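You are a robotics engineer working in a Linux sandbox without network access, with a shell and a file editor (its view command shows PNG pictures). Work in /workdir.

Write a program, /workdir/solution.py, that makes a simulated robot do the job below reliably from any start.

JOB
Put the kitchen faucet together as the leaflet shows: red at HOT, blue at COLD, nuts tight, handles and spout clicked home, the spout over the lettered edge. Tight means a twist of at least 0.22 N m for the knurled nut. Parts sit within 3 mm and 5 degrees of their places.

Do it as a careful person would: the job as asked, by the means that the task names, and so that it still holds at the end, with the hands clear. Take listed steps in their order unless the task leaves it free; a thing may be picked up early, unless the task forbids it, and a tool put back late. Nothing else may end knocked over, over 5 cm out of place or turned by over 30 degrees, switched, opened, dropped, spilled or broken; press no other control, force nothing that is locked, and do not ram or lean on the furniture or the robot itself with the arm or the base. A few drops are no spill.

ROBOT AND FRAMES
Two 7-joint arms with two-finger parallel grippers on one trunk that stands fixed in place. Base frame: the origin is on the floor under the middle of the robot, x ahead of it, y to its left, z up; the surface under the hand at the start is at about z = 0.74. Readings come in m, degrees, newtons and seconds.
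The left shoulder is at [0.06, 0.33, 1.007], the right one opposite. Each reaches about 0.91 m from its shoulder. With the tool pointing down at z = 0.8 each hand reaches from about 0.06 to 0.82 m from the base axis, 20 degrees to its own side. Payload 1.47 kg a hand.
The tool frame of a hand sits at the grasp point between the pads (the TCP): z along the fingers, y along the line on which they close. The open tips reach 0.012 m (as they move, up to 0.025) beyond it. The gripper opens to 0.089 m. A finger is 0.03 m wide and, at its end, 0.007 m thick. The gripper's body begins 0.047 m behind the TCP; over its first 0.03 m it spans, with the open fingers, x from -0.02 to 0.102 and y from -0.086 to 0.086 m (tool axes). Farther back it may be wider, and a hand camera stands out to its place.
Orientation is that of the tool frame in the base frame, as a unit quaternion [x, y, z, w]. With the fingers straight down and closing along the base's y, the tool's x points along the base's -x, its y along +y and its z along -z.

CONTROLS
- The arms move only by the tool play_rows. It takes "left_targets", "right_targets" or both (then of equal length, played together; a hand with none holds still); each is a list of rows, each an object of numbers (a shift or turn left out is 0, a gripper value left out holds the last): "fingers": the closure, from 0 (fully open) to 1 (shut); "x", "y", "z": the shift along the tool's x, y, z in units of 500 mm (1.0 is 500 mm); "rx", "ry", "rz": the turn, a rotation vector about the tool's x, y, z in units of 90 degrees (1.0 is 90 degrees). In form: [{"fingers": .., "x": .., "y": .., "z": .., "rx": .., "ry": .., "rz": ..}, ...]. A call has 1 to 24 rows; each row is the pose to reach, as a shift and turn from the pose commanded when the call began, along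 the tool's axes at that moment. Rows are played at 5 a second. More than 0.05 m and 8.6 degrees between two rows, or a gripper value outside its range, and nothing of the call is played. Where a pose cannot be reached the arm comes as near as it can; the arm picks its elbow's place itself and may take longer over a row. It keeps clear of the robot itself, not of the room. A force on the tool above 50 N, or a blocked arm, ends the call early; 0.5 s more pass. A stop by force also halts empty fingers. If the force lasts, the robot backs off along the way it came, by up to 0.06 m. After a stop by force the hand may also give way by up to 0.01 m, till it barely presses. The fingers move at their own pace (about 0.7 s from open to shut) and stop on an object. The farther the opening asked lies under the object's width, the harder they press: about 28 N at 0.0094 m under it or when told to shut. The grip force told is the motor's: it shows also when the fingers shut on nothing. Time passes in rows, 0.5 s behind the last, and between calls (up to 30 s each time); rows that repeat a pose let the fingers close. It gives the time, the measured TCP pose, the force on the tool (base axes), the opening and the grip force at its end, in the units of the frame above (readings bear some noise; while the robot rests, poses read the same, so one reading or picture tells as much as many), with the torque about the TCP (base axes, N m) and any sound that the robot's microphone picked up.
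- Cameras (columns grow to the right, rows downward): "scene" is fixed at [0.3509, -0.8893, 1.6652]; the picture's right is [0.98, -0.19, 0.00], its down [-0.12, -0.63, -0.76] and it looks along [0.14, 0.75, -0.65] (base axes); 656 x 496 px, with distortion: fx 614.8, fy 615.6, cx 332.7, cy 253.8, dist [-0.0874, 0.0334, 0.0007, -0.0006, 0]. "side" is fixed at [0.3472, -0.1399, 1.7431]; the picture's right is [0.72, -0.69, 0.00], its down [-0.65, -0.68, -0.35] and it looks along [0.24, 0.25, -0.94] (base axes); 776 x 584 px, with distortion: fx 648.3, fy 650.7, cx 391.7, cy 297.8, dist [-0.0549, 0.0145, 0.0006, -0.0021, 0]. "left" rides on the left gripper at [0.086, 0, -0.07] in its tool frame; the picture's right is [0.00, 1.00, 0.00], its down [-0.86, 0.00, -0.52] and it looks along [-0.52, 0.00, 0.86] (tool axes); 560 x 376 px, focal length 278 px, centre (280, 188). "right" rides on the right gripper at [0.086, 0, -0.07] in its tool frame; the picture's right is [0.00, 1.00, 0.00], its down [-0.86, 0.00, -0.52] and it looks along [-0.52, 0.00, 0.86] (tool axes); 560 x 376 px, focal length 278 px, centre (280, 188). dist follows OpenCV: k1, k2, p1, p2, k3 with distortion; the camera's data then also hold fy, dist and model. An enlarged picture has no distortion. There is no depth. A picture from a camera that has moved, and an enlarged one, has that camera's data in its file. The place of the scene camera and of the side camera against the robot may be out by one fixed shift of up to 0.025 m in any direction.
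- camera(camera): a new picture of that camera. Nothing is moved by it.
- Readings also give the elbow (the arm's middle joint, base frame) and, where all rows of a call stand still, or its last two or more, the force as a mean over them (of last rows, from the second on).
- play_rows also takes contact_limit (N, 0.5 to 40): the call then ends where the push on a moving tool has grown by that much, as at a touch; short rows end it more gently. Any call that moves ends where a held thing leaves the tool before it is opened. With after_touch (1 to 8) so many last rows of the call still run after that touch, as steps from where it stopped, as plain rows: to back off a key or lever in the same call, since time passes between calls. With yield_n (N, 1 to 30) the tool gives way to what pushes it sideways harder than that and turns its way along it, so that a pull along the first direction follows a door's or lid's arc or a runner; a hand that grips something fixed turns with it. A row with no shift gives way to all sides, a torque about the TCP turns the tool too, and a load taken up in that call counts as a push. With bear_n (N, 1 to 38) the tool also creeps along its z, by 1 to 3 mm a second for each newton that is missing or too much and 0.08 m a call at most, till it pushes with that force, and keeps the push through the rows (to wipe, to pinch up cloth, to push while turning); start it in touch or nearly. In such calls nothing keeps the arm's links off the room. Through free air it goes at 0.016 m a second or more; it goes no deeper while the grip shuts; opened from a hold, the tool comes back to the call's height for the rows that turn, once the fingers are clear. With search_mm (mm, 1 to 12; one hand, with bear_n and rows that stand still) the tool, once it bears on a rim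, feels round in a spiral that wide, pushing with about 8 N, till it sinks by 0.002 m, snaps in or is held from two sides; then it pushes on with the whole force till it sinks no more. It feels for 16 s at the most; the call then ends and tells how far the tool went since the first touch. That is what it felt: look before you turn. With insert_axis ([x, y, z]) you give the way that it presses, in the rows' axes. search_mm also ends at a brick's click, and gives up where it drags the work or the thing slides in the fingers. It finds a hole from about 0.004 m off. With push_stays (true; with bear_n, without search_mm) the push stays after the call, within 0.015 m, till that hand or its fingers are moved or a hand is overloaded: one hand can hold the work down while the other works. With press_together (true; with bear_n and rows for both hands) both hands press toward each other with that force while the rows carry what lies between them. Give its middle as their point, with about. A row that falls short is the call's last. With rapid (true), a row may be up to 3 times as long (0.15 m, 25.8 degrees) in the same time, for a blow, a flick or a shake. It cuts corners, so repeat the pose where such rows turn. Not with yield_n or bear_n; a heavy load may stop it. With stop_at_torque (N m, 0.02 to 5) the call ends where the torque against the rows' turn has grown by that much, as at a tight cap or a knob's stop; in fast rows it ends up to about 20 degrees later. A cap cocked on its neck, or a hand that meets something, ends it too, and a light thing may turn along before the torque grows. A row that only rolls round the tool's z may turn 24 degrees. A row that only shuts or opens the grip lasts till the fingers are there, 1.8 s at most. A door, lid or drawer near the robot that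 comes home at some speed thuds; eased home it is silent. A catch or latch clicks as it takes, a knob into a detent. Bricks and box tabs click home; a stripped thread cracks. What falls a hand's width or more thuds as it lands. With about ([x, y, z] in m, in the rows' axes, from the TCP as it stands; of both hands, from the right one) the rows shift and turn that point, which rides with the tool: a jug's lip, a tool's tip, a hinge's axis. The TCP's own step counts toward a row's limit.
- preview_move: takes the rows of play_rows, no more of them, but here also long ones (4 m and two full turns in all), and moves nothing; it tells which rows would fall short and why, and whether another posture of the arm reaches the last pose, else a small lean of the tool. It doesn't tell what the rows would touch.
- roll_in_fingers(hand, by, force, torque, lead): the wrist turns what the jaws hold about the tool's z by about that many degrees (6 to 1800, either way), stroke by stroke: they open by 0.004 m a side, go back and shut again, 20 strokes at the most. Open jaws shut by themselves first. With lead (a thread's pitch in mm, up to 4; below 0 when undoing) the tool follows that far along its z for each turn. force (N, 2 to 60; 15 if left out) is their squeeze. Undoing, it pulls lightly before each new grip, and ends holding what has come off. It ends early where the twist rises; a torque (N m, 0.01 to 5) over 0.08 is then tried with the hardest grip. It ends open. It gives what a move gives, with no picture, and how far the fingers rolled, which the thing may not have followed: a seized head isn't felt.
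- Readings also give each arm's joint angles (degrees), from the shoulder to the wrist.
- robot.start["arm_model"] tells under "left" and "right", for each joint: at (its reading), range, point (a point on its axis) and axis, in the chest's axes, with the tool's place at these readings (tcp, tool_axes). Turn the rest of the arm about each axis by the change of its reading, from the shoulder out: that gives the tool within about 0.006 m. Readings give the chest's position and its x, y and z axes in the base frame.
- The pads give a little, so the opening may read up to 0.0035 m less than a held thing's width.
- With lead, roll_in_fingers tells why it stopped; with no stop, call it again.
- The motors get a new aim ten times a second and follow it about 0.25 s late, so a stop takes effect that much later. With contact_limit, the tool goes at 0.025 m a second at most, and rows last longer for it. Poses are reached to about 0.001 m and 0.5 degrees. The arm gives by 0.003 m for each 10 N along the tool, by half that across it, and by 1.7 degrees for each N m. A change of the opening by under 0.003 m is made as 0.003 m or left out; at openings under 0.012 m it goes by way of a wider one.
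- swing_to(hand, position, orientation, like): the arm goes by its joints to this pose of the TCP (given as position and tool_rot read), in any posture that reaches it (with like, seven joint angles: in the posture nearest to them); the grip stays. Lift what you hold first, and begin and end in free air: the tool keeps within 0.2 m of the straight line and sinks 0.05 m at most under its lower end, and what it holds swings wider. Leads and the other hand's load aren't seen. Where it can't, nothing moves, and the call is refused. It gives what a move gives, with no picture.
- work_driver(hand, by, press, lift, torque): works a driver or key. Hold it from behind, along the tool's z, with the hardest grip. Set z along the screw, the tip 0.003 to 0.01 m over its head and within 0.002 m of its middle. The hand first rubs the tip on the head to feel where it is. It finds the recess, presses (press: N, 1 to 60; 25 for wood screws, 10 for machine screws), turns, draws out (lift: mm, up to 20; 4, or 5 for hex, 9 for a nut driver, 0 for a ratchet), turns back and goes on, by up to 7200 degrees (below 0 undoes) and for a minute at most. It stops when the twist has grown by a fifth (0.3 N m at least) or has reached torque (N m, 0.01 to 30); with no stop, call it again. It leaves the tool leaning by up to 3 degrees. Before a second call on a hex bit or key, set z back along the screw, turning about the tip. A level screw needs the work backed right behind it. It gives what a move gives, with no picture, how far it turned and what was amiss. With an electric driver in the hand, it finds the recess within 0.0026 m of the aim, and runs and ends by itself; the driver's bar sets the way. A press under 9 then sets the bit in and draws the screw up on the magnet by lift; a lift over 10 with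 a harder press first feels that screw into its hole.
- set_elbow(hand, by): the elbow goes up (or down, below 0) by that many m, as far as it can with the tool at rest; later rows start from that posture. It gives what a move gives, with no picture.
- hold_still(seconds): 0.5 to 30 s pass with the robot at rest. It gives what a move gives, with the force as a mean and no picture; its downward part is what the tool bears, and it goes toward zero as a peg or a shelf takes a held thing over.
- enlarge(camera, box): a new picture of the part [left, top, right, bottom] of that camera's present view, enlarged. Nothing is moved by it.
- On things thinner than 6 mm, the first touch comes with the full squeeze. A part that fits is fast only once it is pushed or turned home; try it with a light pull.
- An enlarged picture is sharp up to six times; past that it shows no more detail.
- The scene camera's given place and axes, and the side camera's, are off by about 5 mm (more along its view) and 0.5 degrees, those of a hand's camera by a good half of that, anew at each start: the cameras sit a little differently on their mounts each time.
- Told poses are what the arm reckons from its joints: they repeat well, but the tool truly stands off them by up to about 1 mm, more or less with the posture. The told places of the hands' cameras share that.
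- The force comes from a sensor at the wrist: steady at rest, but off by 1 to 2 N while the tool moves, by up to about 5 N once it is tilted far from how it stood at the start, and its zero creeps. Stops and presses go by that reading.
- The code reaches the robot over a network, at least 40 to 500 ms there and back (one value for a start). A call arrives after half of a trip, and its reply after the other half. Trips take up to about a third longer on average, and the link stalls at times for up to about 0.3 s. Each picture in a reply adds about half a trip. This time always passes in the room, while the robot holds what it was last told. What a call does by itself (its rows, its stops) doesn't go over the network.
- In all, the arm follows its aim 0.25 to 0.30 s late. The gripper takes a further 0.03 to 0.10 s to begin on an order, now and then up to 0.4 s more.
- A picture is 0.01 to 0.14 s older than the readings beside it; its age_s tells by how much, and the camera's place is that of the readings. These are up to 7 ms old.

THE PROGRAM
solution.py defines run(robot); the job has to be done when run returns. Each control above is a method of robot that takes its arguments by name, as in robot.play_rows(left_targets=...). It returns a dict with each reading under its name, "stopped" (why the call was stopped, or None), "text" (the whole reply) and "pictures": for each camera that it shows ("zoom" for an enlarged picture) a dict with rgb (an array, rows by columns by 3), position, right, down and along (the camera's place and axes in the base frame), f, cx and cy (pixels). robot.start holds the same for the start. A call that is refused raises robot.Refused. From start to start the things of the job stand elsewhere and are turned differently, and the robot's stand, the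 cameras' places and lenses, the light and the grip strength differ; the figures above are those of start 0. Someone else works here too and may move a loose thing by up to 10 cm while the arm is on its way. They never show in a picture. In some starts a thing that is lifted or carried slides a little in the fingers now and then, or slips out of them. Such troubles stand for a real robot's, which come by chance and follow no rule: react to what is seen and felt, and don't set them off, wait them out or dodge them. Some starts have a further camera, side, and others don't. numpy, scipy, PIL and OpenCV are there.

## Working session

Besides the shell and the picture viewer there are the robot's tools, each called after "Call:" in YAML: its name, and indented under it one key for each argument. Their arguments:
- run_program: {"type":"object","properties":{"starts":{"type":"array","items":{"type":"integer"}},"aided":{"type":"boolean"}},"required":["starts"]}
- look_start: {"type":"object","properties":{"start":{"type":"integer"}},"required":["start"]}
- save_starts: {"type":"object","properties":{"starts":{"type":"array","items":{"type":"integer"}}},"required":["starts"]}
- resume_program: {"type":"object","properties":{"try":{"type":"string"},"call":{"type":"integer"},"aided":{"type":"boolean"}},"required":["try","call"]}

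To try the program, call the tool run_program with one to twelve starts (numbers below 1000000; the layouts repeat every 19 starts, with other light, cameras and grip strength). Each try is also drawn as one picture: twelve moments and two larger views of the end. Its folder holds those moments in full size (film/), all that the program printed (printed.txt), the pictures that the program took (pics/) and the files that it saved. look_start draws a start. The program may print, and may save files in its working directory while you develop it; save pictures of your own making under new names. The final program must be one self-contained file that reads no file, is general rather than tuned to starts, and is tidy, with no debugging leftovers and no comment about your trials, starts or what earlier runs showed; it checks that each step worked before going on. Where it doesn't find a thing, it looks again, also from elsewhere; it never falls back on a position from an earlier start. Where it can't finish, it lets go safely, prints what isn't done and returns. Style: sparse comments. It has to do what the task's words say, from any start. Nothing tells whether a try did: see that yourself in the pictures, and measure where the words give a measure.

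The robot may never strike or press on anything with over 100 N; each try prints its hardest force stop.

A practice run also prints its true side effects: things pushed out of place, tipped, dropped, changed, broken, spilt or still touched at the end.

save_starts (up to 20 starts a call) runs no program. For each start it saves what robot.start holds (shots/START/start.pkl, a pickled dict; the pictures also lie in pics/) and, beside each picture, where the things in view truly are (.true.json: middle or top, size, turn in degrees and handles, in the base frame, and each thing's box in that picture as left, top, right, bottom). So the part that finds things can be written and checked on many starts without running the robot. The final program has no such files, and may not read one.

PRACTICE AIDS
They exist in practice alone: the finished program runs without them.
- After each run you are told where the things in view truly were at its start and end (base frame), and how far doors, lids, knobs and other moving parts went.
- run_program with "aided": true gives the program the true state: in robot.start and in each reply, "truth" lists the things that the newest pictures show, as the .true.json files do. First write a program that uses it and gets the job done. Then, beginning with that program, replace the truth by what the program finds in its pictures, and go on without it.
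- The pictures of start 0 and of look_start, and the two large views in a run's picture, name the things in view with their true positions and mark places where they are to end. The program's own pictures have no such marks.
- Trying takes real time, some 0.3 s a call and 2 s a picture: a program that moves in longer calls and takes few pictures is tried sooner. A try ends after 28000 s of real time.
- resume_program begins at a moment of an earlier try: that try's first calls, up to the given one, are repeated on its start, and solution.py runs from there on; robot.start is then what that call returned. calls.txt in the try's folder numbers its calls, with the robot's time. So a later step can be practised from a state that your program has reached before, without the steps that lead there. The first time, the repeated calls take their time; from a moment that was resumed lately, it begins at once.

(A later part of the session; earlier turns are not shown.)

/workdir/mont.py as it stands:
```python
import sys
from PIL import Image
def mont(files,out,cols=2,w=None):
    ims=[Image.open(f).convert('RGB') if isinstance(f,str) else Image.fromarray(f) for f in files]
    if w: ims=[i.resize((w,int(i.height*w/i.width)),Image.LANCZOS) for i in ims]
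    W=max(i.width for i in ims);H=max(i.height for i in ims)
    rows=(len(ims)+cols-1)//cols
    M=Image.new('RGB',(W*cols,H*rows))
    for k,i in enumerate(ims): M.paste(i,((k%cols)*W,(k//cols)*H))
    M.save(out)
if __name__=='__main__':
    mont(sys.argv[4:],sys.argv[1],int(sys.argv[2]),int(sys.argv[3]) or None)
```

View /workdir/v/a.png

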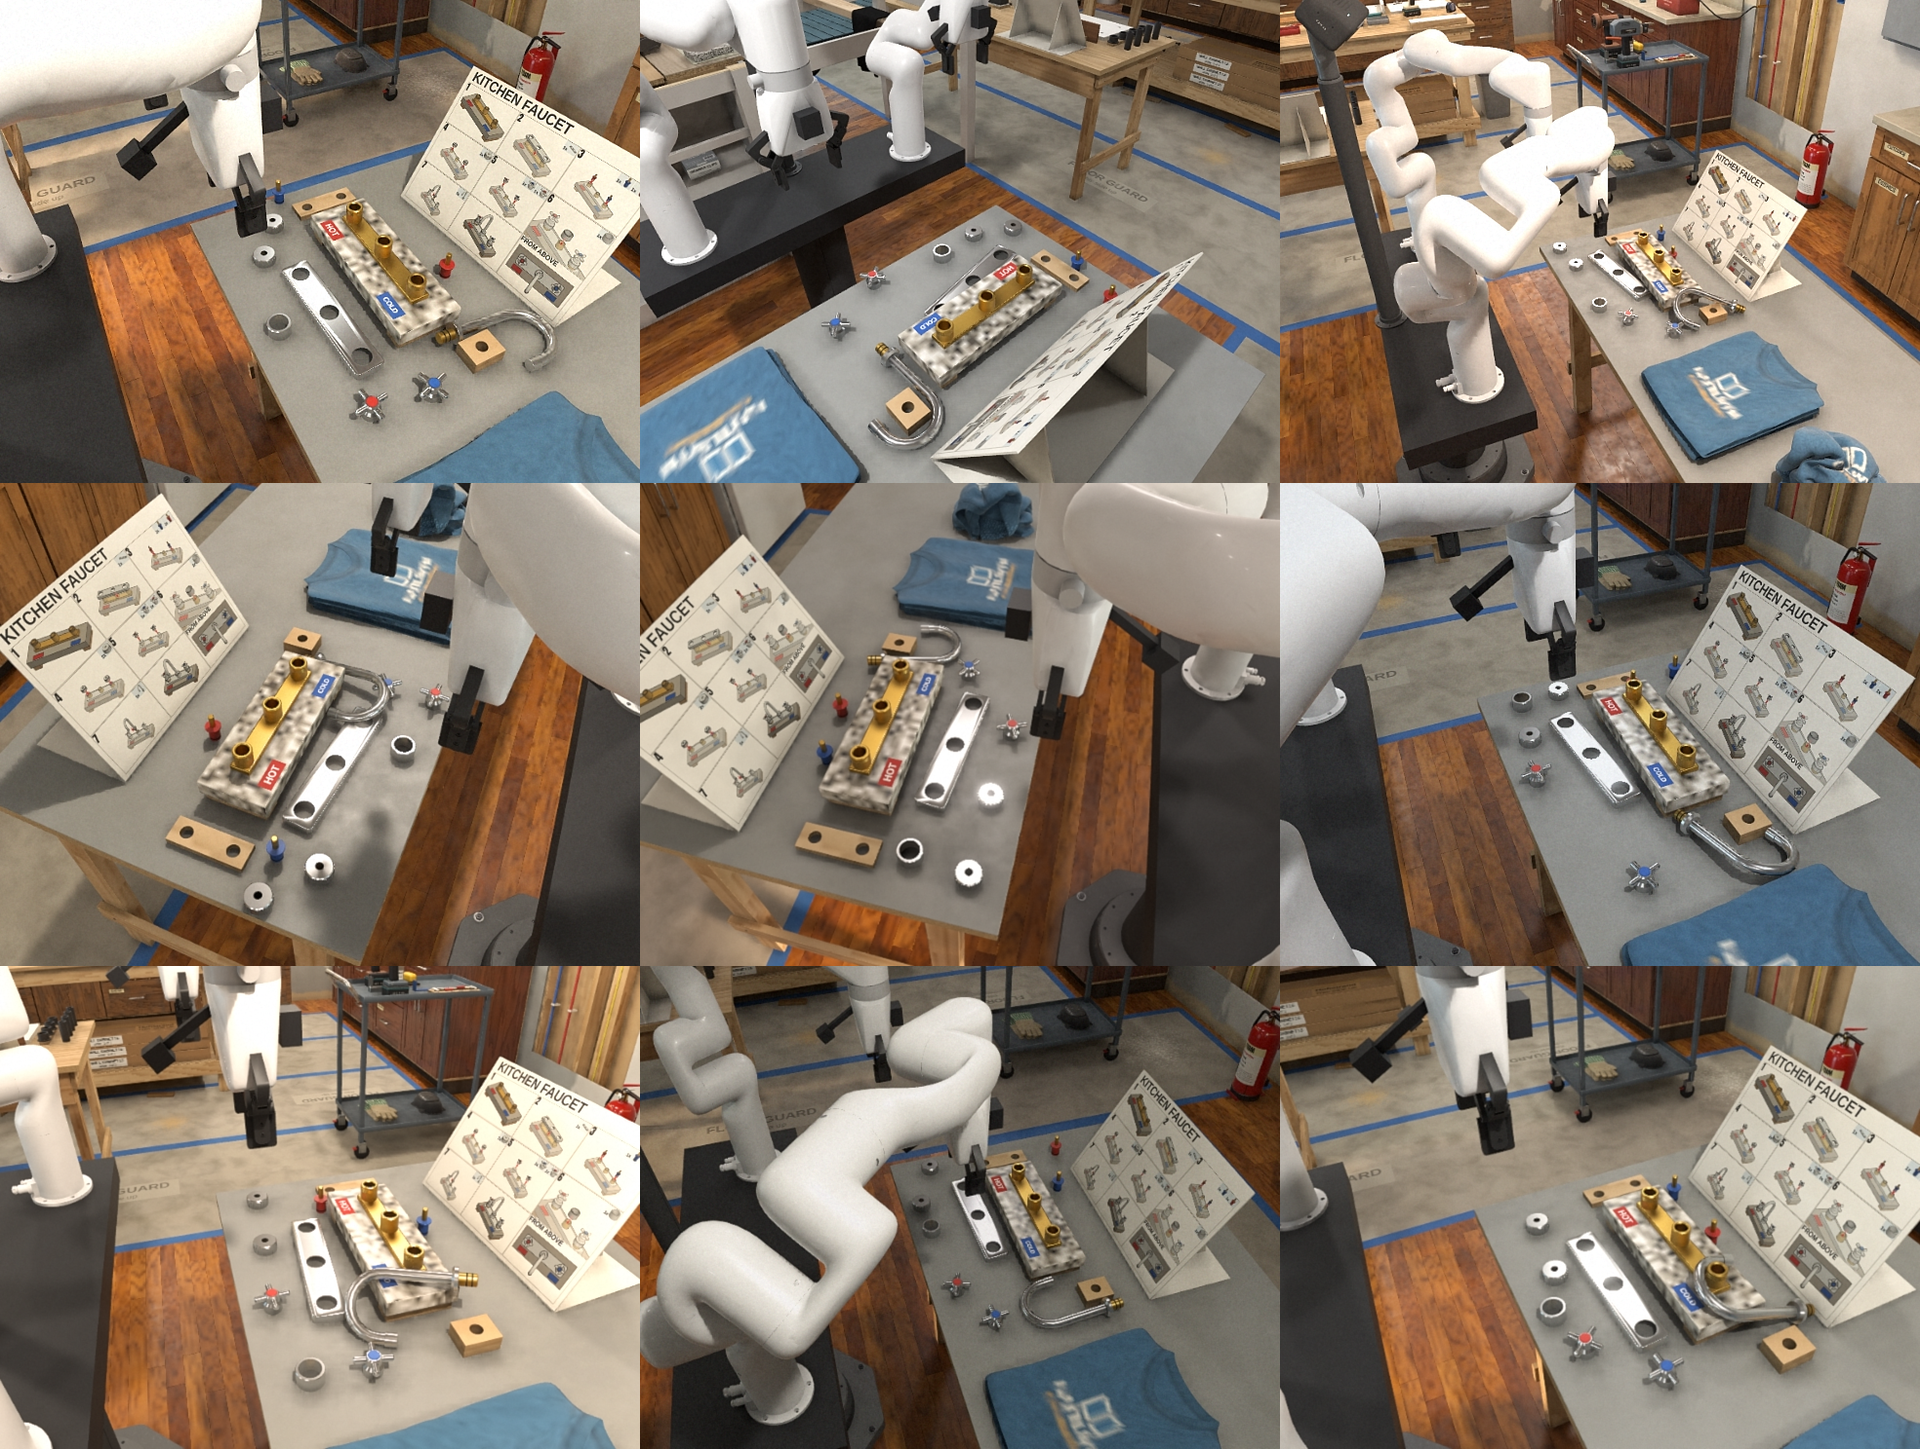

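View /workdir/v/b.png

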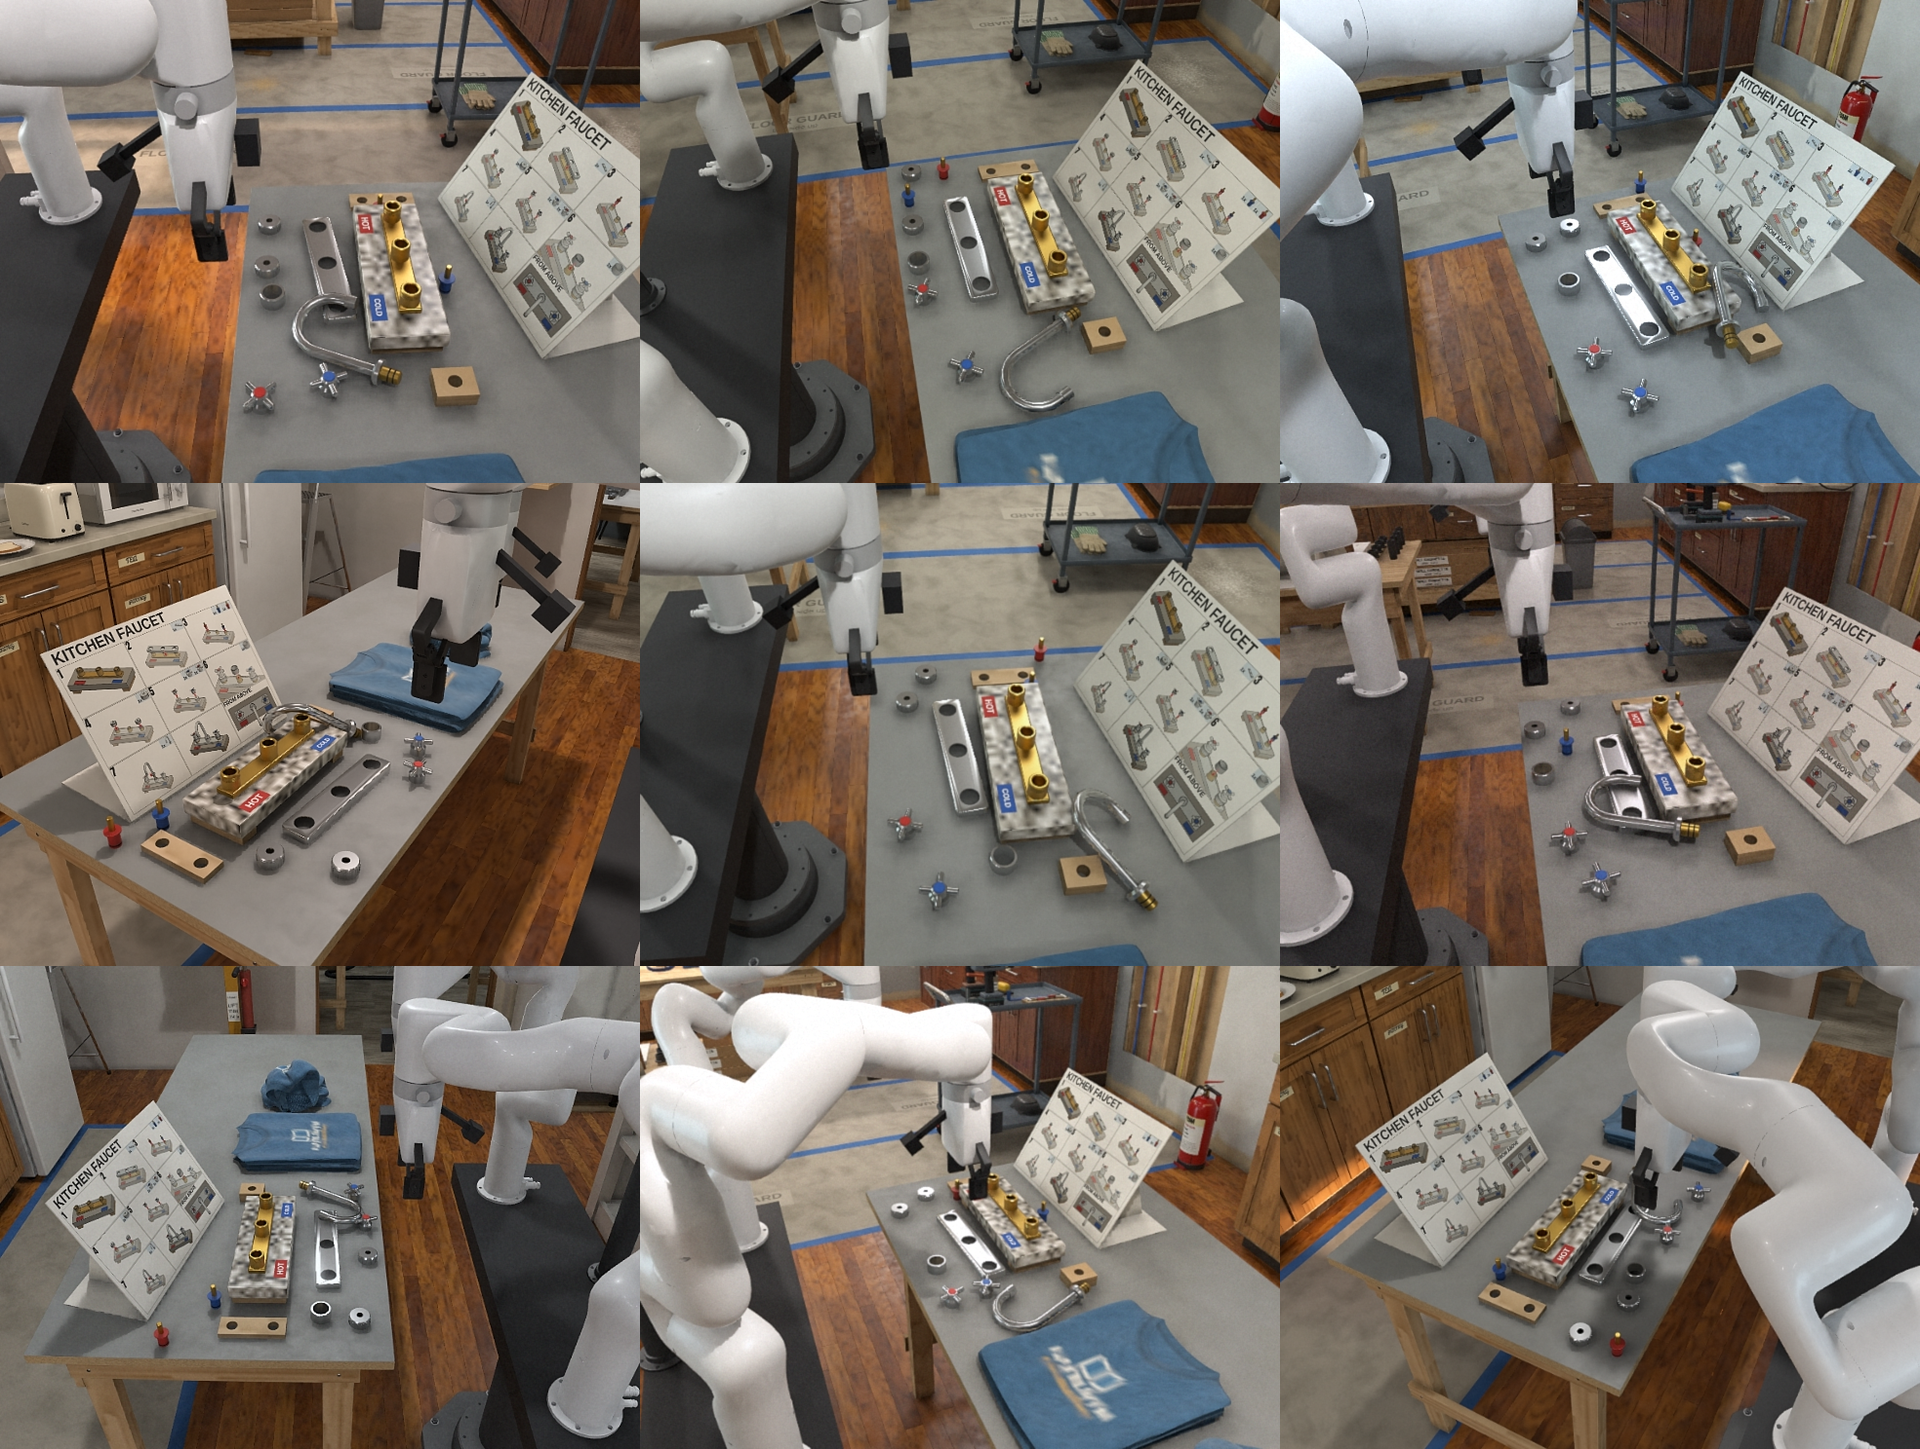

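```bash
cd /workdir; cat > xl.py <<'E'
# exploration helpers
import numpy as np, pickle
from scipy.spatial.transform import Rotation as Rot, Slerp
def Rz(a): return Rot.from_euler('z',a,degrees=True).as_matrix()
def Ry(a): return Rot.from_euler('y',a,degrees=True).as_matrix()
def Rx(a): return Rot.from_euler('x',a,degrees=True).as_matrix()
DOWN=np.diag([-1.,1,-1])
def down(yaw=0,pitch=0): return Rz(yaw)@Ry(-pitch)@DOWN
class X:
    def __init__(s,robot):
        s.r=robot; s.last=dict(robot.start); s.log=[]
    def upd(s,r):
        s.last.update(r); return r
    def pose(s,h):
        return np.array(s.last[h+'_position']),Rot.from_quat(s.last[h+'_tool_rot']).as_matrix()
    def row(s,p0,R0,p,R,f=None):
        d=R0.T@(p-p0)/0.5; w=Rot.from_matrix(R0.T@R).as_rotvec(degrees=True)/90
        o=dict(x=d[0],y=d[1],z=d[2],rx=w[0],ry=w[1],rz=w[2]); o={k:float(v) for k,v in o.items()}
        if f is not None:o['fingers']=float(f)
        return o
    def play(s,h,rows,**k):
        return s.upd(s.r.play_rows(**{h+'_targets':rows},**k))
    def move(s,h,p=None,R=None,f=None,step=0.04,ang=8,hold=0,**k):
        while True:
            p0,R0=s.pose(h)
            p=p0 if p is None else np.array(p,float); R=R0 if R is None else R
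            w=Rot.from_matrix(R0.T@R).as_rotvec()
            n=max(1,int(np.ceil(max(np.linalg.norm(p-p0)/step,np.degrees(np.linalg.norm(w))/ang))))
            m=min(n,24-hold)
            rows=[s.row(p0,R0,p0+(p-p0)*i/n,R0@Rot.from_rotvec(w*i/n).as_matrix(),f) for i in range(1,m+1)]
            r=s.play(h,rows+rows[-1:]*hold,**k)
            if m==n or r['stopped']: return r
    def grip(s,h,w): return s.play(h,[dict(fingers=float(np.clip(1-w/0.0887,0,1)))])
    def say(s,h,tag=''):
        l=s.last
        print(tag,'t',l['clock'],'p',l[h+'_position'],'F',l[h+'_force'],'T',l[h+'_torque'],'w',l[h+'_width'],'g',l[h+'_grip_force'],'stop',l['stopped'])
    def shot(s,h,box=None,tag=''):
        r=s.r.camera(camera=h) if box is None else s.r.enlarge(camera=h,box=[int(b) for b in box])
        p=r['pictures'][h if box is None else 'zoom']
        s.log.append(dict(tag=tag,cam=h,pic=p,pose=s.pose(h) if h in('left','right') else None,truth=r.get('truth')))
        return p
    def save(s,name): pickle.dump(s.log,open(name,'wb'))
def proj(p,P):
    d=np.asarray(P)-p['position']; z=d@p['along']
    return np.stack([p['cx']+p['f']*(d@p['right'])/z,p['cy']+p['f']*(d@p['down'])/z],-1)
E
cat > solution.py <<'E'
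import sys,time,os; sys.path.insert(0,'/workdir')
from xl import *
def run(robot):
    print(os.getcwd())
    x=X(robot)
    t=time.time()
    r=x.move('left',[0.5,0.35,1.05]); print(r['text'],list(r['pictures']),time.time()-t); t=time.time()
    r=x.move('right',[0.55,-0.1,1.0],down(0,-20)); print(r['text'],list(r['pictures']),time.time()-t); t=time.time()
    r=robot.camera(camera='right'); print(r['text'],list(r['pictures']),time.time()-t); t=time.time()
    r=robot.enlarge(camera='right',box=[0,0,280,188]); print(r['text'],list(r['pictures']),time.time()-t); t=time.time()
    r=robot.preview_move(right_targets=[dict(x=-0.4),dict(x=-0.8)]); print(r,time.time()-t); t=time.time()
    r=robot.hold_still(seconds=1); print(r,time.time()-t); t=time.time()
    r=x.upd(robot.swing_to(hand='right',position=[0.55,-0.1,0.95],orientation=list(Rot.from_matrix(down(40,0)).as_quat()))); print(r['text'],time.time()-t); t=time.time()
    for w in (0.06,0.04,0.02,0.0,0.089):
        r=x.grip('right',w); x.say('right'); print(list(r['pictures']),time.time()-t); t=time.time()
        x.shot('right')
    r=x.upd(robot.roll_in_fingers(hand='right',by=90,lead=2)); print(r['text'],time.time()-t); t=time.time()
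E
```

```text
(no output)
```

Call:
run_program:
  starts: [0]

```text
start 0: the program ran to its end; ended at 28 s after 18 calls; force stops 0; side effects: none; picture: runs/003_start0/film.png
truly, at the start (base frame, m): deck plate middle [0.537, 0.049, 0.748], turned -94.0 degrees; hot cartridge middle [0.535, 0.218, 0.768], turned -162.0 degrees; cold cartridge middle [0.782, 0.248, 0.768], turned -164.0 degrees; spout collar middle [0.415, 0.086, 0.752], turned 124.0 degrees; knurled nut middle [0.481, 0.282, 0.75], turned -178.0 degrees; red capped handle middle [0.448, -0.128, 0.757], turned -95.0 degrees; knurled nut middle [0.439, 0.205, 0.75], turned -66.0 degrees; blue capped handle middle [0.506, -0.202, 0.757], turned 180.0 degrees; faucet spout middle [0.579, -0.085, 0.779], turned 58.0 degrees
truly, at the end (base frame, m): deck plate middle [0.537, 0.049, 0.748], turned -94.0 degrees; hot cartridge middle [0.535, 0.218, 0.768], turned -162.0 degrees; cold cartridge middle [0.782, 0.248, 0.768], turned -164.0 degrees; spout collar middle [0.415, 0.086, 0.752], turned 124.0 degrees; knurled nut middle [0.481, 0.282, 0.75], turned -178.0 degrees; red capped handle middle [0.448, -0.128, 0.757], turned -95.0 degrees; knurled nut middle [0.439, 0.205, 0.75], turned -66.0 degrees; blue capped handle middle [0.506, -0.202, 0.757], turned 180.0 degrees; faucet spout middle [0.579, -0.085, 0.779], turned 58.0 degrees; faucet leaflet middle [0.875, -0.029, 0.873], turned -80.0 degrees; folded blue t-shirt middle [0.612, -0.45, 0.769], turned -89.0 degrees; folded blue t-shirt middle [0.607, -0.448, 0.749], turned -91.0 degrees
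 'right_width': 0.0887, 'right_grip_force': 0.1, 'right_joint angles': [28.9, 31.6, -11.1, 67.1, 12.3, 100.8, -161.4], 'right_elbow': [0.238, -0.2431, 1.2291], 'chest position': [0.0001, 0.0001, 1.007], 'chest axes': [[1.0, 0.0, 0.0], [0.0, 1.0, 0.0], [0.0, 0.0, 1.0]], 'pictures': {}} 1.2232937812805176
clock: 14.3
left_position: [0.4999, 0.3502, 1.0497]
left_tool_rot: [-0.001, 1.0, 0.0, 0.001]
left_force: [0.0, 0.2, -0.2]
left_torque: [-0.03, 0.0, 0.0]
left_width: 0.0887
left_grip_force: 0.1
left_joint angles: [89.2, -40.2, -68.3, 109.2, -36.9, 88.5, -152.1]
left_elbow: [0.106, 0.5049, 1.2432]
right_position: [0.5503, -0.1003, 0.95]
right_tool_rot: [-0.343, 0.939, 0.0, 0.001]
right_force: [-0.2, 0.1, 0.0]
right_torque: [-0.02, -0.03, 0.01]
right_width: 0.0887
right_grip_force: 0.1
right_joint angles: [72.7, 23.0, -55.5, 101.1, 20.5, 66.6, 150.9]
right_elbow: [0.144, -0.2069, 1.2651]
chest position: [0.0001, 0.0001, 1.007]
chest axes: [[1.0, 0.0, 0.0], [0.0, 1.0, 0.0], [0.0, 0.0, 1.0]] 4.289452075958252
 t 15.8 p [0.5502, -0.1002, 0.9499] F [-0.2, 0.1, 0.1] T [-0.01, -0.03, 0.0] w 0.06 g 0.2 stop None
[] 1.1909184455871582
 t 17.7 p [0.5502, -0.1002, 0.9499] F [-0.1, 0.2, 0.0] T [-0.04, -0.02, 0.0] w 0.0399 g 0.0 stop None
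[] 1.3601624965667725
 t 19.6 p [0.5502, -0.1002, 0.9499] F [-0.2, 0.1, 0.0] T [-0.02, -0.03, 0.01] w 0.0201 g 0.0 stop None
[] 1.440727949142456
 t 21.5 p [0.5502, -0.1002, 0.9499] F [-0.2, 0.2, 0.0] T [-0.03, -0.03, 0.0] w 0.0 g 22.6 stop None
[] 1.6834650039672852
 t 23.8 p [0.5502, -0.1002, 0.9499] F [-0.2, 0.1, 0.0] T [-0.02, -0.04, 0.0] w 0.0887 g 0.2 stop None
[] 1.7182188034057617
clock: 27.4
left_position: [0.4999, 0.3501, 1.0497]
left_tool_rot: [-0.001, 1.0, 0.0, 0.001]
left_force: [0.2, 0.3, -0.2]
left_mean force: [0.1, 0.09, -0.5]
left_torque: [-0.05, 0.03, 0.0]
left_width: 0.0887
left_grip_force: 0.1
left_joint angles: [89.2, -40.2, -68.3, 109.2, -36.9, 88.5, -152.1]
left_elbow: [0.106, 0.5049, 1.2432]
right_position: [0.5502, -0.1002, 0.9499]
right_tool_rot: [-0.344, 0.939, 0.0, 0.001]
right_force: [-0.2, 0.1, 0.0]
right_mean force: [-0.14, 0.16, -0.02]
right_torque: [-0.02, -0.03, 0.0]
right_width: 0.0
right_grip_force: 22.8
right_joint angles: [72.7, 23.0, -55.5, 101.1, 20.5, 66.7, 150.9]
right_elbow: [0.144, -0.2069, 1.2651]
chest position: [0.0001, 0.0001, 1.007]
chest axes: [[1.0, 0.0, 0.0], [0.0, 1.0, 0.0], [0.0, 0.0, 1.0]]
fingers rolled: 0.0
strokes: 0
stopped: the jaws are shut, and hold nothing 2.6556267738342285
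```

```bash
cd /workdir; grep -v '^left_\|^chest' runs/003_start0/printed.txt | cut -c1-600 | head -60; ls runs/003_start0/pics; cat runs/003_start0/calls.txt
```

```text
/workdir/runs/003_start0
clock: 1.6
right_position: [0.3826, -0.0852, 1.1319]
right_tool_rot: [0.001, 1.0, 0.0, 0.0]
right_force: [0.1, 0.1, 0.0]
right_torque: [-0.02, 0.02, 0.0]
right_width: 0.0887
right_grip_force: 0.1
right_joint angles: [42.6, -12.9, -4.5, 103.4, -1.0, 89.5, -141.8]
right_elbow: [0.0519, -0.343, 1.3041]
left joints allow a turn about the tool's z of: [40.0, -350.0]
clock: 3.7
right_position: [0.5503, -0.0988, 1.0015]
right_tool_rot: [-0.002, 0.985, 0.0, -0.173]
right_force: [-0.7, 1.3, 0.5]
right_torque: [-0.15, -0.11, 0.05]
right_width: 0.0887
right_grip_force: 0.0
right_joint angles: [29.0, 31.7, -11.1, 66.8, 12.2, 100.9, -161.3]
right_elbow: [0.238, -0.2431, 1.2291]
right joints allow a turn about the tool's z of: [360.0, -20.0]
taken ['right'] 0.5836560726165771
2.00 times; it has an f, cx and cy of its own ['zoom'] 0.6381096839904785
{'stopped': None, 'text': 'right hand would fall short: row 1, 2 (row 1: the arm is stretched; short by 0.128 m and 0.0 degrees; no clear posture reaches the last pose from here)', 'right hand would fall short': 'row 1, 2 (row 1: the arm is stretched; short by 0.128 m and 0.0 degrees; no clear posture reaches the last pose from here)', 'pictures': {}} 0.43135666847229004
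{'stopped': None, 'text': 'clock: 7.1\nleft_position: [0.4999, 0.3503, 1.0497]\nleft_tool_rot: [-0.001, 1.0, 0.0, 0.001]\nleft_force: [0.3, -0.1, -0.3]\nleft_mean force: [0.15, -0.06, -0.23]\nleft_torque: [0.01, 0.04, 0.0]\nleft_width: 0.0887\nleft_grip_force: 0.0\nleft_joint angles: [89.2, -40.2, -68.3, 109.2, -36.9, 88.5, -152.1]\nleft_elbow: [0.106, 0.5049, 1.2432]\nright_position: [0.55, -0.0996, 1.0]\nright_tool_rot: [-0.002, 0.985, 0.001, -0.175]\nright_force: [-0.2, 0.7, -0.2]\nright_mean force: [-0.17, 0.56, -0.16]\nright_torque: [-0.1, -0.01, 0.03]\nright_width: 0.0887\nright_grip_for
clock: 14.3
right_position: [0.5503, -0.1003, 0.95]
right_tool_rot: [-0.343, 0.939, 0.0, 0.001]
right_force: [-0.2, 0.1, 0.0]
right_torque: [-0.02, -0.03, 0.01]
right_width: 0.0887
right_grip_force: 0.1
right_joint angles: [72.7, 23.0, -55.5, 101.1, 20.5, 66.6, 150.9]
right_elbow: [0.144, -0.2069, 1.2651]
 t 15.8 p [0.5502, -0.1002, 0.9499] F [-0.2, 0.1, 0.1] T [-0.01, -0.03, 0.0] w 0.06 g 0.2 stop None
[] 1.1909184455871582
 t 17.7 p [0.5502, -0.1002, 0.9499] F [-0.1, 0.2, 0.0] T [-0.04, -0.02, 0.0] w 0.0399 g 0.0 stop None
[] 1.3601624965667725
 t 19.6 p [0.5502, -0.1002, 0.9499] F [-0.2, 0.1, 0.0] T [-0.02, -0.03, 0.01] w 0.0201 g 0.0 stop None
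[] 1.440727949142456
 t 21.5 p [0.5502, -0.1002, 0.9499] F [-0.2, 0.2, 0.0] T [-0.03, -0.03, 0.0] w 0.0 g 22.6 stop None
[] 1.6834650039672852
 t 23.8 p [0.5502, -0.1002, 0.9499] F [-0.2, 0.1, 0.0] T [-0.02, -0.04, 0.0] w 0.0887 g 0.2 stop None
[] 1.7182188034057617
clock: 27.4
right_position: [0.5502, -0.1002, 0.9499]
right_tool_rot: [-0.344, 0.939, 0.0, 0.001]
right_force: [-0.2, 0.1, 0.0]
right_mean force: [-0.14, 0.16, -0.02]
right_torque: [-0.02, -0.03, 0.0]
right_width: 0.0
right_grip_force: 22.8
right_joint angles: [72.7, 23.0, -55.5, 101.1, 20.5, 66.7, 150.9]
right_elbow: [0.144, -0.2069, 1.2651]
fingers rolled: 0.0
strokes: 0
stopped: the jaws are shut, and hold nothing 2.6556267738342285
000_left.json
000_left.png
000_right.json
000_right.png
000_scene.json
000_scene.png
000_side.json
000_side.png
003_right.json
003_right.png
004_zoom.json
004_zoom.png
011_right.json
011_right.png
013_right.json
013_right.png
016_right.json
016_right.png
018_right.json
018_right.png
020_right.json
020_right.png
1 1.6 s play_rows
2 3.7 s play_rows
3 4.1 s camera
4 4.7 s enlarge
5 5.2 s preview_move
6 7.1 s hold_still
7 14.3 s swing_to
8 15.8 s play_rows
9 16.2 s camera
10 17.7 s play_rows
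11 18.1 s camera
12 19.6 s play_rows
13 20.0 s camera
14 21.5 s play_rows
15 21.9 s camera
16 23.8 s play_rows
17 24.1 s camera
18 27.4 s roll_in_fingers
```

```bash
cd /workdir; cd runs/003_start0/pics; python3 ../../../mont.py ../../../v/a.png 3 0 003_right.png 004_zoom.png 011_right.png 013_right.png 018_right.png 020_right.png; cd /workdir; python3 - <<'E'
import pickle
for s in range(19):
    st=pickle.load(open(f'shots/{s}/start.pkl','rb'))
    print(s,[(c,p['rgb'].shape[:2],p['f'],p['cx'],p['cy'],'dist' in p) for c,p in st['pictures'].items() if c in('left','right')],st['arm_model']['left']['point'][0],st['left_joint angles'])
E
```

```text
0 [('right', (376, 560), 278.0, 280.0, 188.0, False), ('left', (376, 560), 278.0, 280.0, 188.0, False)] [0.06, 0.33, 0.0] [82.4, -44.1, -45.6, 122.3, -29.9, 91.6, -134.6]
1 [('right', (376, 560), 278.0, 280.0, 188.0, False), ('left', (376, 560), 278.0, 280.0, 188.0, False)] [0.06, 0.33, 0.0] [68.8, -34.9, -28.4, 121.4, -15.8, 90.1, -135.2]
2 [('right', (376, 560), 278.0, 280.0, 188.0, False), ('left', (376, 560), 278.0, 280.0, 188.0, False)] [0.06, 0.33, 0.0] [82.9, -51.8, -41.3, 119.7, -32.2, 101.8, -133.0]
3 [('right', (376, 560), 278.0, 280.0, 188.0, False), ('left', (376, 560), 278.0, 280.0, 188.0, False)] [0.06, 0.33, 0.0] [50.0, -15.7, -11.4, 116.6, -3.2, 78.8, -140.5]
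4 [('right', (376, 560), 278.0, 280.0, 188.0, False), ('left', (376, 560), 278.0, 280.0, 188.0, False)] [0.06, 0.33, 0.0] [73.2, -37.5, -29.7, 116.9, -17.8, 96.3, -133.3]
5 [('right', (376, 560), 278.0, 280.0, 188.0, False), ('left', (376, 560), 278.0, 280.0, 188.0, False)] [0.06, 0.33, 0.0] [53.6, -21.9, -16.4, 118.6, -6.1, 82.4, -141.0]
6 [('right', (376, 560), 278.0, 280.0, 188.0, False), ('left', (376, 560), 278.0, 280.0, 188.0, False)] [0.06, 0.33, 0.0] [60.8, -26.1, -22.2, 115.4, -9.6, 89.1, -139.2]
7 [('right', (376, 560), 278.0, 280.0, 188.0, False), ('left', (376, 560), 278.0, 280.0, 188.0, False)] [0.06, 0.33, 0.0] [60.3, -23.1, -21.4, 113.7, -8.2, 88.0, -139.2]
8 [('right', (376, 560), 278.0, 280.0, 188.0, False), ('left', (376, 560), 278.0, 280.0, 188.0, False)] [0.06, 0.33, 0.0] [60.7, -21.5, -21.4, 114.4, -7.7, 85.8, -138.9]
9 [('right', (376, 560), 278.0, 280.0, 188.0, False), ('left', (376, 560), 278.0, 280.0, 188.0, False)] [0.06, 0.33, 0.0] [39.6, -14.9, -14.2, 119.6, -3.8, 74.9, -153.1]
10 [('right', (376, 560), 278.0, 280.0, 188.0, False), ('left', (376, 560), 278.0, 280.0, 188.0, False)] [0.06, 0.33, 0.0] [84.8, -44.2, -43.5, 114.5, -29.2, 99.2, -134.5]
11 [('right', (376, 560), 278.0, 280.0, 188.0, False), ('left', (376, 560), 278.0, 280.0, 188.0, False)] [0.06, 0.33, 0.0] [78.1, -35.9, -42.9, 116.2, -23.7, 91.5, -139.4]
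12 [('right', (376, 560), 278.0, 280.0, 188.0, False), ('left', (376, 560), 278.0, 280.0, 188.0, False)] [0.06, 0.33, 0.0] [61.3, -24.5, -22.6, 118.7, -9.2, 84.3, -138.8]
13 [('right', (376, 560), 278.0, 280.0, 188.0, False), ('left', (376, 560), 278.0, 280.0, 188.0, False)] [0.06, 0.33, 0.0] [52.3, -29.1, -17.2, 118.8, -8.4, 89.4, -142.7]
14 [('right', (376, 560), 278.0, 280.0, 188.0, False), ('left', (376, 560), 278.0, 280.0, 188.0, False)] [0.06, 0.33, 0.0] [51.8, -18.7, -13.9, 112.3, -4.5, 85.9, -141.1]
15 [('right', (376, 560), 278.0, 280.0, 188.0, False), ('left', (376, 560), 278.0, 280.0, 188.0, False)] [0.06, 0.33, 0.0] [54.2, -20.4, -16.4, 117.7, -5.8, 82.0, -140.5]
16 [('right', (376, 560), 278.0, 280.0, 188.0, False), ('left', (376, 560), 278.0, 280.0, 188.0, False)] [0.06, 0.33, 0.0] [53.3, -21.4, -16.1, 118.7, -5.8, 82.1, -140.9]
17 [('right', (376, 560), 278.0, 280.0, 188.0, False), ('left', (376, 560), 278.0, 280.0, 188.0, False)] [0.06, 0.33, 0.0] [78.7, -51.4, -45.1, 117.2, -34.4, 101.8, -141.3]
18 [('right', (376, 560), 278.0, 280.0, 188.0, False), ('left', (376, 560), 278.0, 280.0, 188.0, False)] [0.06, 0.33, 0.0] [76.5, -41.6, -40.5, 117.1, -25.7, 96.2, -139.0]
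```

View /workdir/v/a.png

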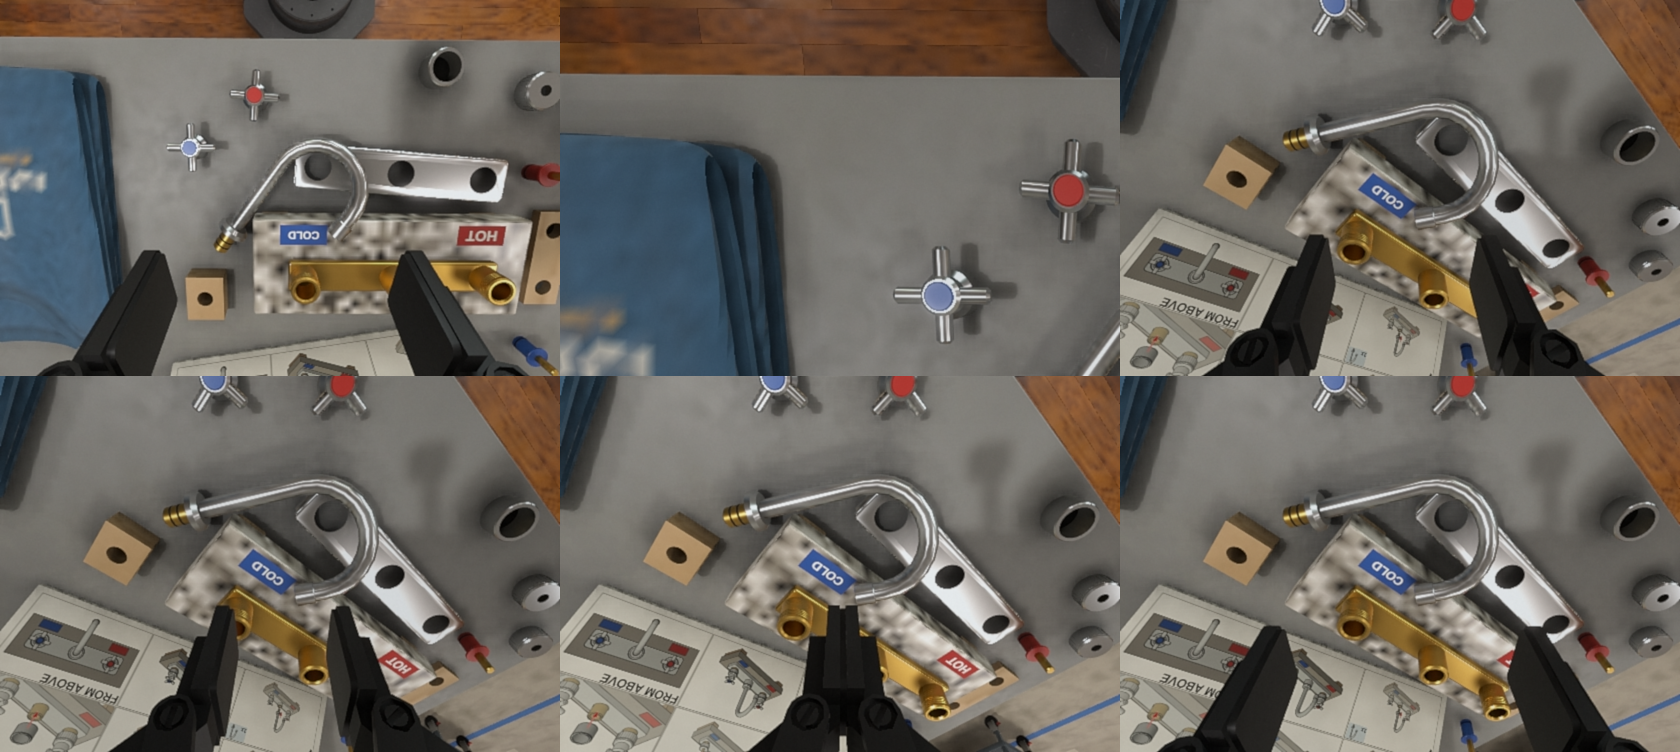

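```bash
cd /workdir; cat >> xl.py <<'E'
CAMP=np.array([0.086,0,-0.07])
def mosaic(x,h,k=2,tag=''):
    W,H=560,376
    img=np.zeros((H*k,W*k,3),np.uint8)
    for j in range(k):
        for i in range(k):
            p=x.r.enlarge(camera=h,box=[i*W/k,j*H/k,(i+1)*W/k,(j+1)*H/k])['pictures']['zoom']
            img[j*H:(j+1)*H,i*W:(i+1)*W]=p['rgb']
            if i==j==0: first=dict(p)
            print(i,j,p['f'],p['cx'],p['cy']) if tag=='v' else None
    first['rgb']=img
    x.log.append(dict(tag=tag,cam=h,pic=first,pose=x.pose(h)))
    return first
def view_pose(target,dist,yaw,pitch):
    R=down(yaw,pitch); al=R@np.array([-0.516,0,0.8566])
    return np.array(target)-dist*al-R@CAMP,R
E
cat > solution.py <<'E'
import sys,time,os; sys.path.insert(0,'/workdir')
from xl import *
def run(robot):
    x=X(robot)
    x.move('left',[0.3,0.5,1.1])
    T={(t['name'],t['centre'][1]):t for p in [robot.start] for t in p['truth']}
    def closeups(h):
        p=x.shot(h)
        for k,t in list(T.items())+[(('post',i),dict(centre=[0.675,0.055+0.1*i,0.8],size=[.04])) for i in(-1,0,1)]:
            if 'plate' in k[0] or 'spout'==k[0][-5:] or 'shirt' in k[0] or 'leaf' in k[0]: continue
            u,v=proj(p,t['centre']); d=(np.array(t['centre'])-p['position'])@p['along']
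            if d<0.36 and 50<u<510 and 35<v<300:
                hh=max(32,278*0.04/d); x.shot(h,[max(0,u-hh*1.49),max(0,v-hh),min(560,u+hh*1.49),min(376,v+hh)],tag=k[0])
    first=True
    for tg,d,yaw,pitch in [((0.6,-0.03,0.76),0.33,0,-25),((0.6,-0.03,0.76),0.33,0,0),((0.6,-0.05,0.76),0.33,-60,-5),((0.6,-0.03,0.76),0.33,-120,-10),((0.58,-0.05,0.76),0.33,-170,-15),((0.58,-0.08,0.76),0.3,-240,-5),((0.58,-0.08,0.76),0.3,-290,5),((0.58,-0.08,0.77),0.3,-290,35)]:
        p,R=view_pose(tg,d,yaw,pitch)
        x.move('right',p,R,hold=3); x.say('right'); print(p,x.last['right_joint angles'])
        mosaic(x,'right',2,'v' if first else ''); first=False
        closeups('right')
        x.shot('scene')
    x.move('right',[0.35,-0.4,1.1],down(-240))
    for tg,d,yaw,pitch in [((0.62,0.15,0.76),0.33,0,-25),((0.6,0.15,0.76),0.3,0,10),((0.6,0.15,0.76),0.3,70,-5),((0.58,0.15,0.76),0.3,140,-10),((0.56,0.15,0.76),0.3,220,-10),((0.58,0.12,0.76),0.3,285,0),((0.58,0.15,0.77),0.3,285,35)]:
        p,R=view_pose(tg,d,yaw,pitch)
        x.move('left',p,R,hold=3); x.say('left'); print(p,x.last['left_joint angles'])
        mosaic(x,'left',2)
        closeups('left')
    x.save('log.pkl')
E
```

```text
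(no output)
```

Call:
run_program:
  starts: [0]
  aided: true

```text
start 0: the program ran to its end; ended at 139 s after 173 calls; force stops 0; side effects: none; picture: runs/004_start0/film.png
truly, at the start (base frame, m): deck plate middle [0.537, 0.049, 0.748], turned -94.0 degrees; hot cartridge middle [0.535, 0.218, 0.768], turned -162.0 degrees; cold cartridge middle [0.782, 0.248, 0.768], turned -164.0 degrees; spout collar middle [0.415, 0.086, 0.752], turned 124.0 degrees; knurled nut middle [0.481, 0.282, 0.75], turned -178.0 degrees; red capped handle middle [0.448, -0.128, 0.757], turned -95.0 degrees; knurled nut middle [0.439, 0.205, 0.75], turned -66.0 degrees; blue capped handle middle [0.506, -0.202, 0.757], turned 180.0 degrees; faucet spout middle [0.579, -0.085, 0.779], turned 58.0 degrees
truly, at the end (base frame, m): deck plate middle [0.537, 0.049, 0.748], turned -94.0 degrees; hot cartridge middle [0.535, 0.218, 0.768], turned -162.0 degrees; cold cartridge middle [0.782, 0.248, 0.768], turned -164.0 degrees; spout collar middle [0.415, 0.086, 0.752], turned 124.0 degrees; knurled nut middle [0.481, 0.282, 0.75], turned -178.0 degrees; red capped handle middle [0.448, -0.128, 0.757], turned -95.0 degrees; knurled nut middle [0.439, 0.205, 0.75], turned -66.0 degrees; blue capped handle middle [0.506, -0.202, 0.757], turned 180.0 degrees; faucet spout middle [0.579, -0.085, 0.779], turned 58.0 degrees; folded blue t-shirt middle [0.612, -0.45, 0.769], turned -89.0 degrees; folded blue t-shirt middle [0.607, -0.448, 0.749], turned -91.0 degrees
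.0] w 0.0887 g 0.1 stop None
[ 0.51572  -0.03      0.972678] [36.4, 14.5, -3.3, 97.5, 0.4, 68.2, -146.8]
 t 24.8 p [0.5671, 0.0068, 0.9789] F [-0.2, 0.2, 0.0] T [-0.03, -0.04, 0.01] w 0.0887 g 0.2 stop None
[0.56728841 0.00665814 0.97921418] [37.9, 27.4, -8.2, 78.6, 8.9, 74.2, -92.1]
 t 33.6 p [0.6231, 0.01, 0.9842] F [-0.2, 0.0, -0.1] T [0.01, -0.03, 0.01] w 0.0887 g 0.1 stop None
[0.62303423 0.00989645 0.98408201] [40.6, 31.7, -16.0, 74.1, 15.0, 67.4, -37.3]
 t 41.5 p [0.6058, -0.0457, 0.9869] F [0.0, -0.1, 0.0] T [0.03, -0.01, 0.01] w 0.0887 g 0.1 stop None
[ 0.6059626  -0.04542209  0.98724444] [55.4, 19.2, -30.6, 96.6, 6.8, 52.2, 13.9]
 t 50.4 p [0.6058, -0.1254, 0.9523] F [-0.1, 0.2, -0.2] T [-0.04, -0.02, 0.0] w 0.0887 g 0.0 stop None
[ 0.60612091 -0.12524274  0.9522648 ] [56.4, 27.8, -42.8, 90.6, 14.8, 67.7, 71.8]
 t 59.0 p [0.5508, -0.1591, 0.9405] F [-0.1, 0.2, 0.0] T [-0.03, -0.02, -0.01] w 0.0887 g 0.1 stop None
[ 0.55098487 -0.15971843  0.94027217] [66.3, 13.7, -52.3, 111.2, 17.5, 58.6, 116.2]
 t 66.3 p [0.5242, -0.2341, 0.8839] F [-0.4, -0.1, 0.3] T [-0.01, -0.05, -0.01] w 0.0887 g 0.0 stop None
[ 0.5240438  -0.23373839  0.88370299] [53.2, 4.0, -52.8, 134.2, 55.9, 44.6, 69.2]
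 t 78.8 p [0.6101, 0.1733, 0.9945] F [0.1, 0.3, -0.6] T [-0.02, 0.05, 0.0] w 0.0887 g 0.0 stop None
[0.63349799 0.15       0.98836999] [174.8, -64.7, -100.1, 32.4, -54.7, 126.1, -146.0]
 t 87.5 p [0.4986, 0.1505, 0.9327] F [-0.3, 0.4, 0.0] T [-0.05, -0.03, 0.0] w 0.0887 g 0.1 stop None
[0.49977649 0.15       0.93219236] [122.7, -63.0, -75.3, 123.0, -68.9, 82.9, -111.0]
 t 96.5 p [0.5834, 0.1014, 0.9521] F [0.0, 0.2, -0.3] T [-0.03, 0.01, 0.0] w 0.0887 g 0.1 stop None
[0.58213225 0.10090875 0.9522648 ] [145.8, -56.3, -93.1, 90.2, -52.1, 84.5, -55.7]
 t 106.5 p [0.6068, 0.1269, 0.9568] F [0.2, 0.5, -0.4] T [-0.08, 0.03, 0.0] w 0.0887 g 0.0 stop None
[0.60703067 0.12731857 0.95608635] [138.2, -46.0, -98.2, 98.6, -48.0, 68.2, 8.9]
 t 115.8 p [0.5869, 0.1723, 0.9555] F [0.1, 0.1, -0.4] T [-0.01, 0.02, 0.0] w 0.0887 g 0.0 stop None
[0.58703067 0.17268143 0.95608635] [141.3, -27.5, -110.5, 103.7, -38.8, 66.9, 83.9]
 t 125.3 p [0.5624, 0.1871, 0.9472] F [-0.3, 0.5, -0.4] T [-0.07, -0.04, 0.0] w 0.0887 g 0.2 stop None
[0.56219325 0.1864557  0.94698   ] [140.8, -21.2, -117.6, 106.0, -20.5, 65.3, 135.1]
 t 133.4 p [0.5373, 0.3081, 0.8845] F [0.0, 0.3, -0.1] T [-0.05, 0.0, 0.03] w 0.0887 g 0.0 stop None
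[0.53765591 0.30803028 0.88370299] [94.1, -31.5, -100.0, 130.3, 5.8, 39.4, 91.7]
```

```bash
cd /workdir; head -12 runs/004_start0/printed.txt; python3 - <<'E'
import pickle
from mont import mont
L=pickle.load(open('runs/004_start0/log.pkl','rb'))
M=[l['pic']['rgb'] for l in L if l['pic']['rgb'].shape[1]==1120]
mont(M[:4],'v/a.png',2,900); 
Z=[(i,l['tag']) for i,l in enumerate(L) if l['tag'] not in('','v')]
print(Z)
mont([l['pic']['rgb'] for l in L if l['cam']=='scene'][:6],'v/b.png',3)
E
```

```text
 t 5.5 p [0.5722, -0.0401, 1.0123] F [0.2, 0.4, -0.1] T [-0.07, 0.03, 0.02] w 0.0887 g 0.1 stop None
[ 0.61349799 -0.03        0.98836999] [26.9, 53.5, -6.1, 28.0, 14.4, 117.3, -153.1]
0 0 556.0 560.0 376.0
1 0 556.0 0.0 376.0
0 1 556.0 560.0 0.0
1 1 556.0 0.0 0.0
 t 15.6 p [0.5157, -0.0298, 0.9735] F [-0.1, 0.1, -0.1] T [-0.01, -0.02, 0.0] w 0.0887 g 0.1 stop None
[ 0.51572  -0.03      0.972678] [36.4, 14.5, -3.3, 97.5, 0.4, 68.2, -146.8]
 t 24.8 p [0.5671, 0.0068, 0.9789] F [-0.2, 0.2, 0.0] T [-0.03, -0.04, 0.01] w 0.0887 g 0.2 stop None
[0.56728841 0.00665814 0.97921418] [37.9, 27.4, -8.2, 78.6, 8.9, 74.2, -92.1]
 t 33.6 p [0.6231, 0.01, 0.9842] F [-0.2, 0.0, -0.1] T [0.01, -0.03, 0.01] w 0.0887 g 0.1 stop None
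[0.62303423 0.00989645 0.98408201] [40.6, 31.7, -16.0, 74.1, 15.0, 67.4, -37.3]
[(2, 'hot cartridge'), (3, 'spout collar'), (4, 'red capped handle'), (5, 'knurled nut'), (6, 'blue capped handle'), (7, 'post'), (8, 'post'), (9, 'post'), (13, 'red capped handle'), (14, 'blue capped handle'), (15, 'post'), (16, 'post'), (17, 'post'), (21, 'red capped handle'), (22, 'post'), (23, 'post'), (24, 'post'), (28, 'spout collar'), (29, 'post'), (30, 'post'), (34, 'blue capped handle'), (35, 'post'), (36, 'post'), (37, 'post'), (41, 'red capped handle'), (42, 'blue capped handle'), (43, 'post'), (44, 'post'), (48, 'red capped handle'), (49, 'blue capped handle'), (50, 'post'), (54, 'red capped handle'), (55, 'blue capped handle'), (56, 'post'), (60, 'hot cartridge'), (61, 'knurled nut'), (62, 'knurled nut'), (63, 'post'), (64, 'post'), (65, 'post'), (68, 'hot cartridge'), (69, 'knurled nut'), (70, 'post'), (71, 'post'), (72, 'post'), (75, 'hot cartridge'), (76, 'cold cartridge'), (77, 'spout collar'), (78, 'knurled nut'), (79, 'knurled nut'), (80, 'post'), (81, 'post'), (84, 'hot cartridge'), (85, 'cold cartridge'), (86, 'spout collar'), (87, 'post'), (88, 'post'), (91, 'hot cartridge'), (92, 'knurled nut'), (93, 'knurled nut'), (94, 'post'), (95, 'post'), (96, 'post'), (99, 'hot cartridge'), (100, 'spout collar'), (101, 'knurled nut'), (102, 'post'), (103, 'post'), (106, 'hot cartridge'), (107, 'spout collar'), (108, 'knurled nut'), (109, 'knurled nut'), (110, 'post')]
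```

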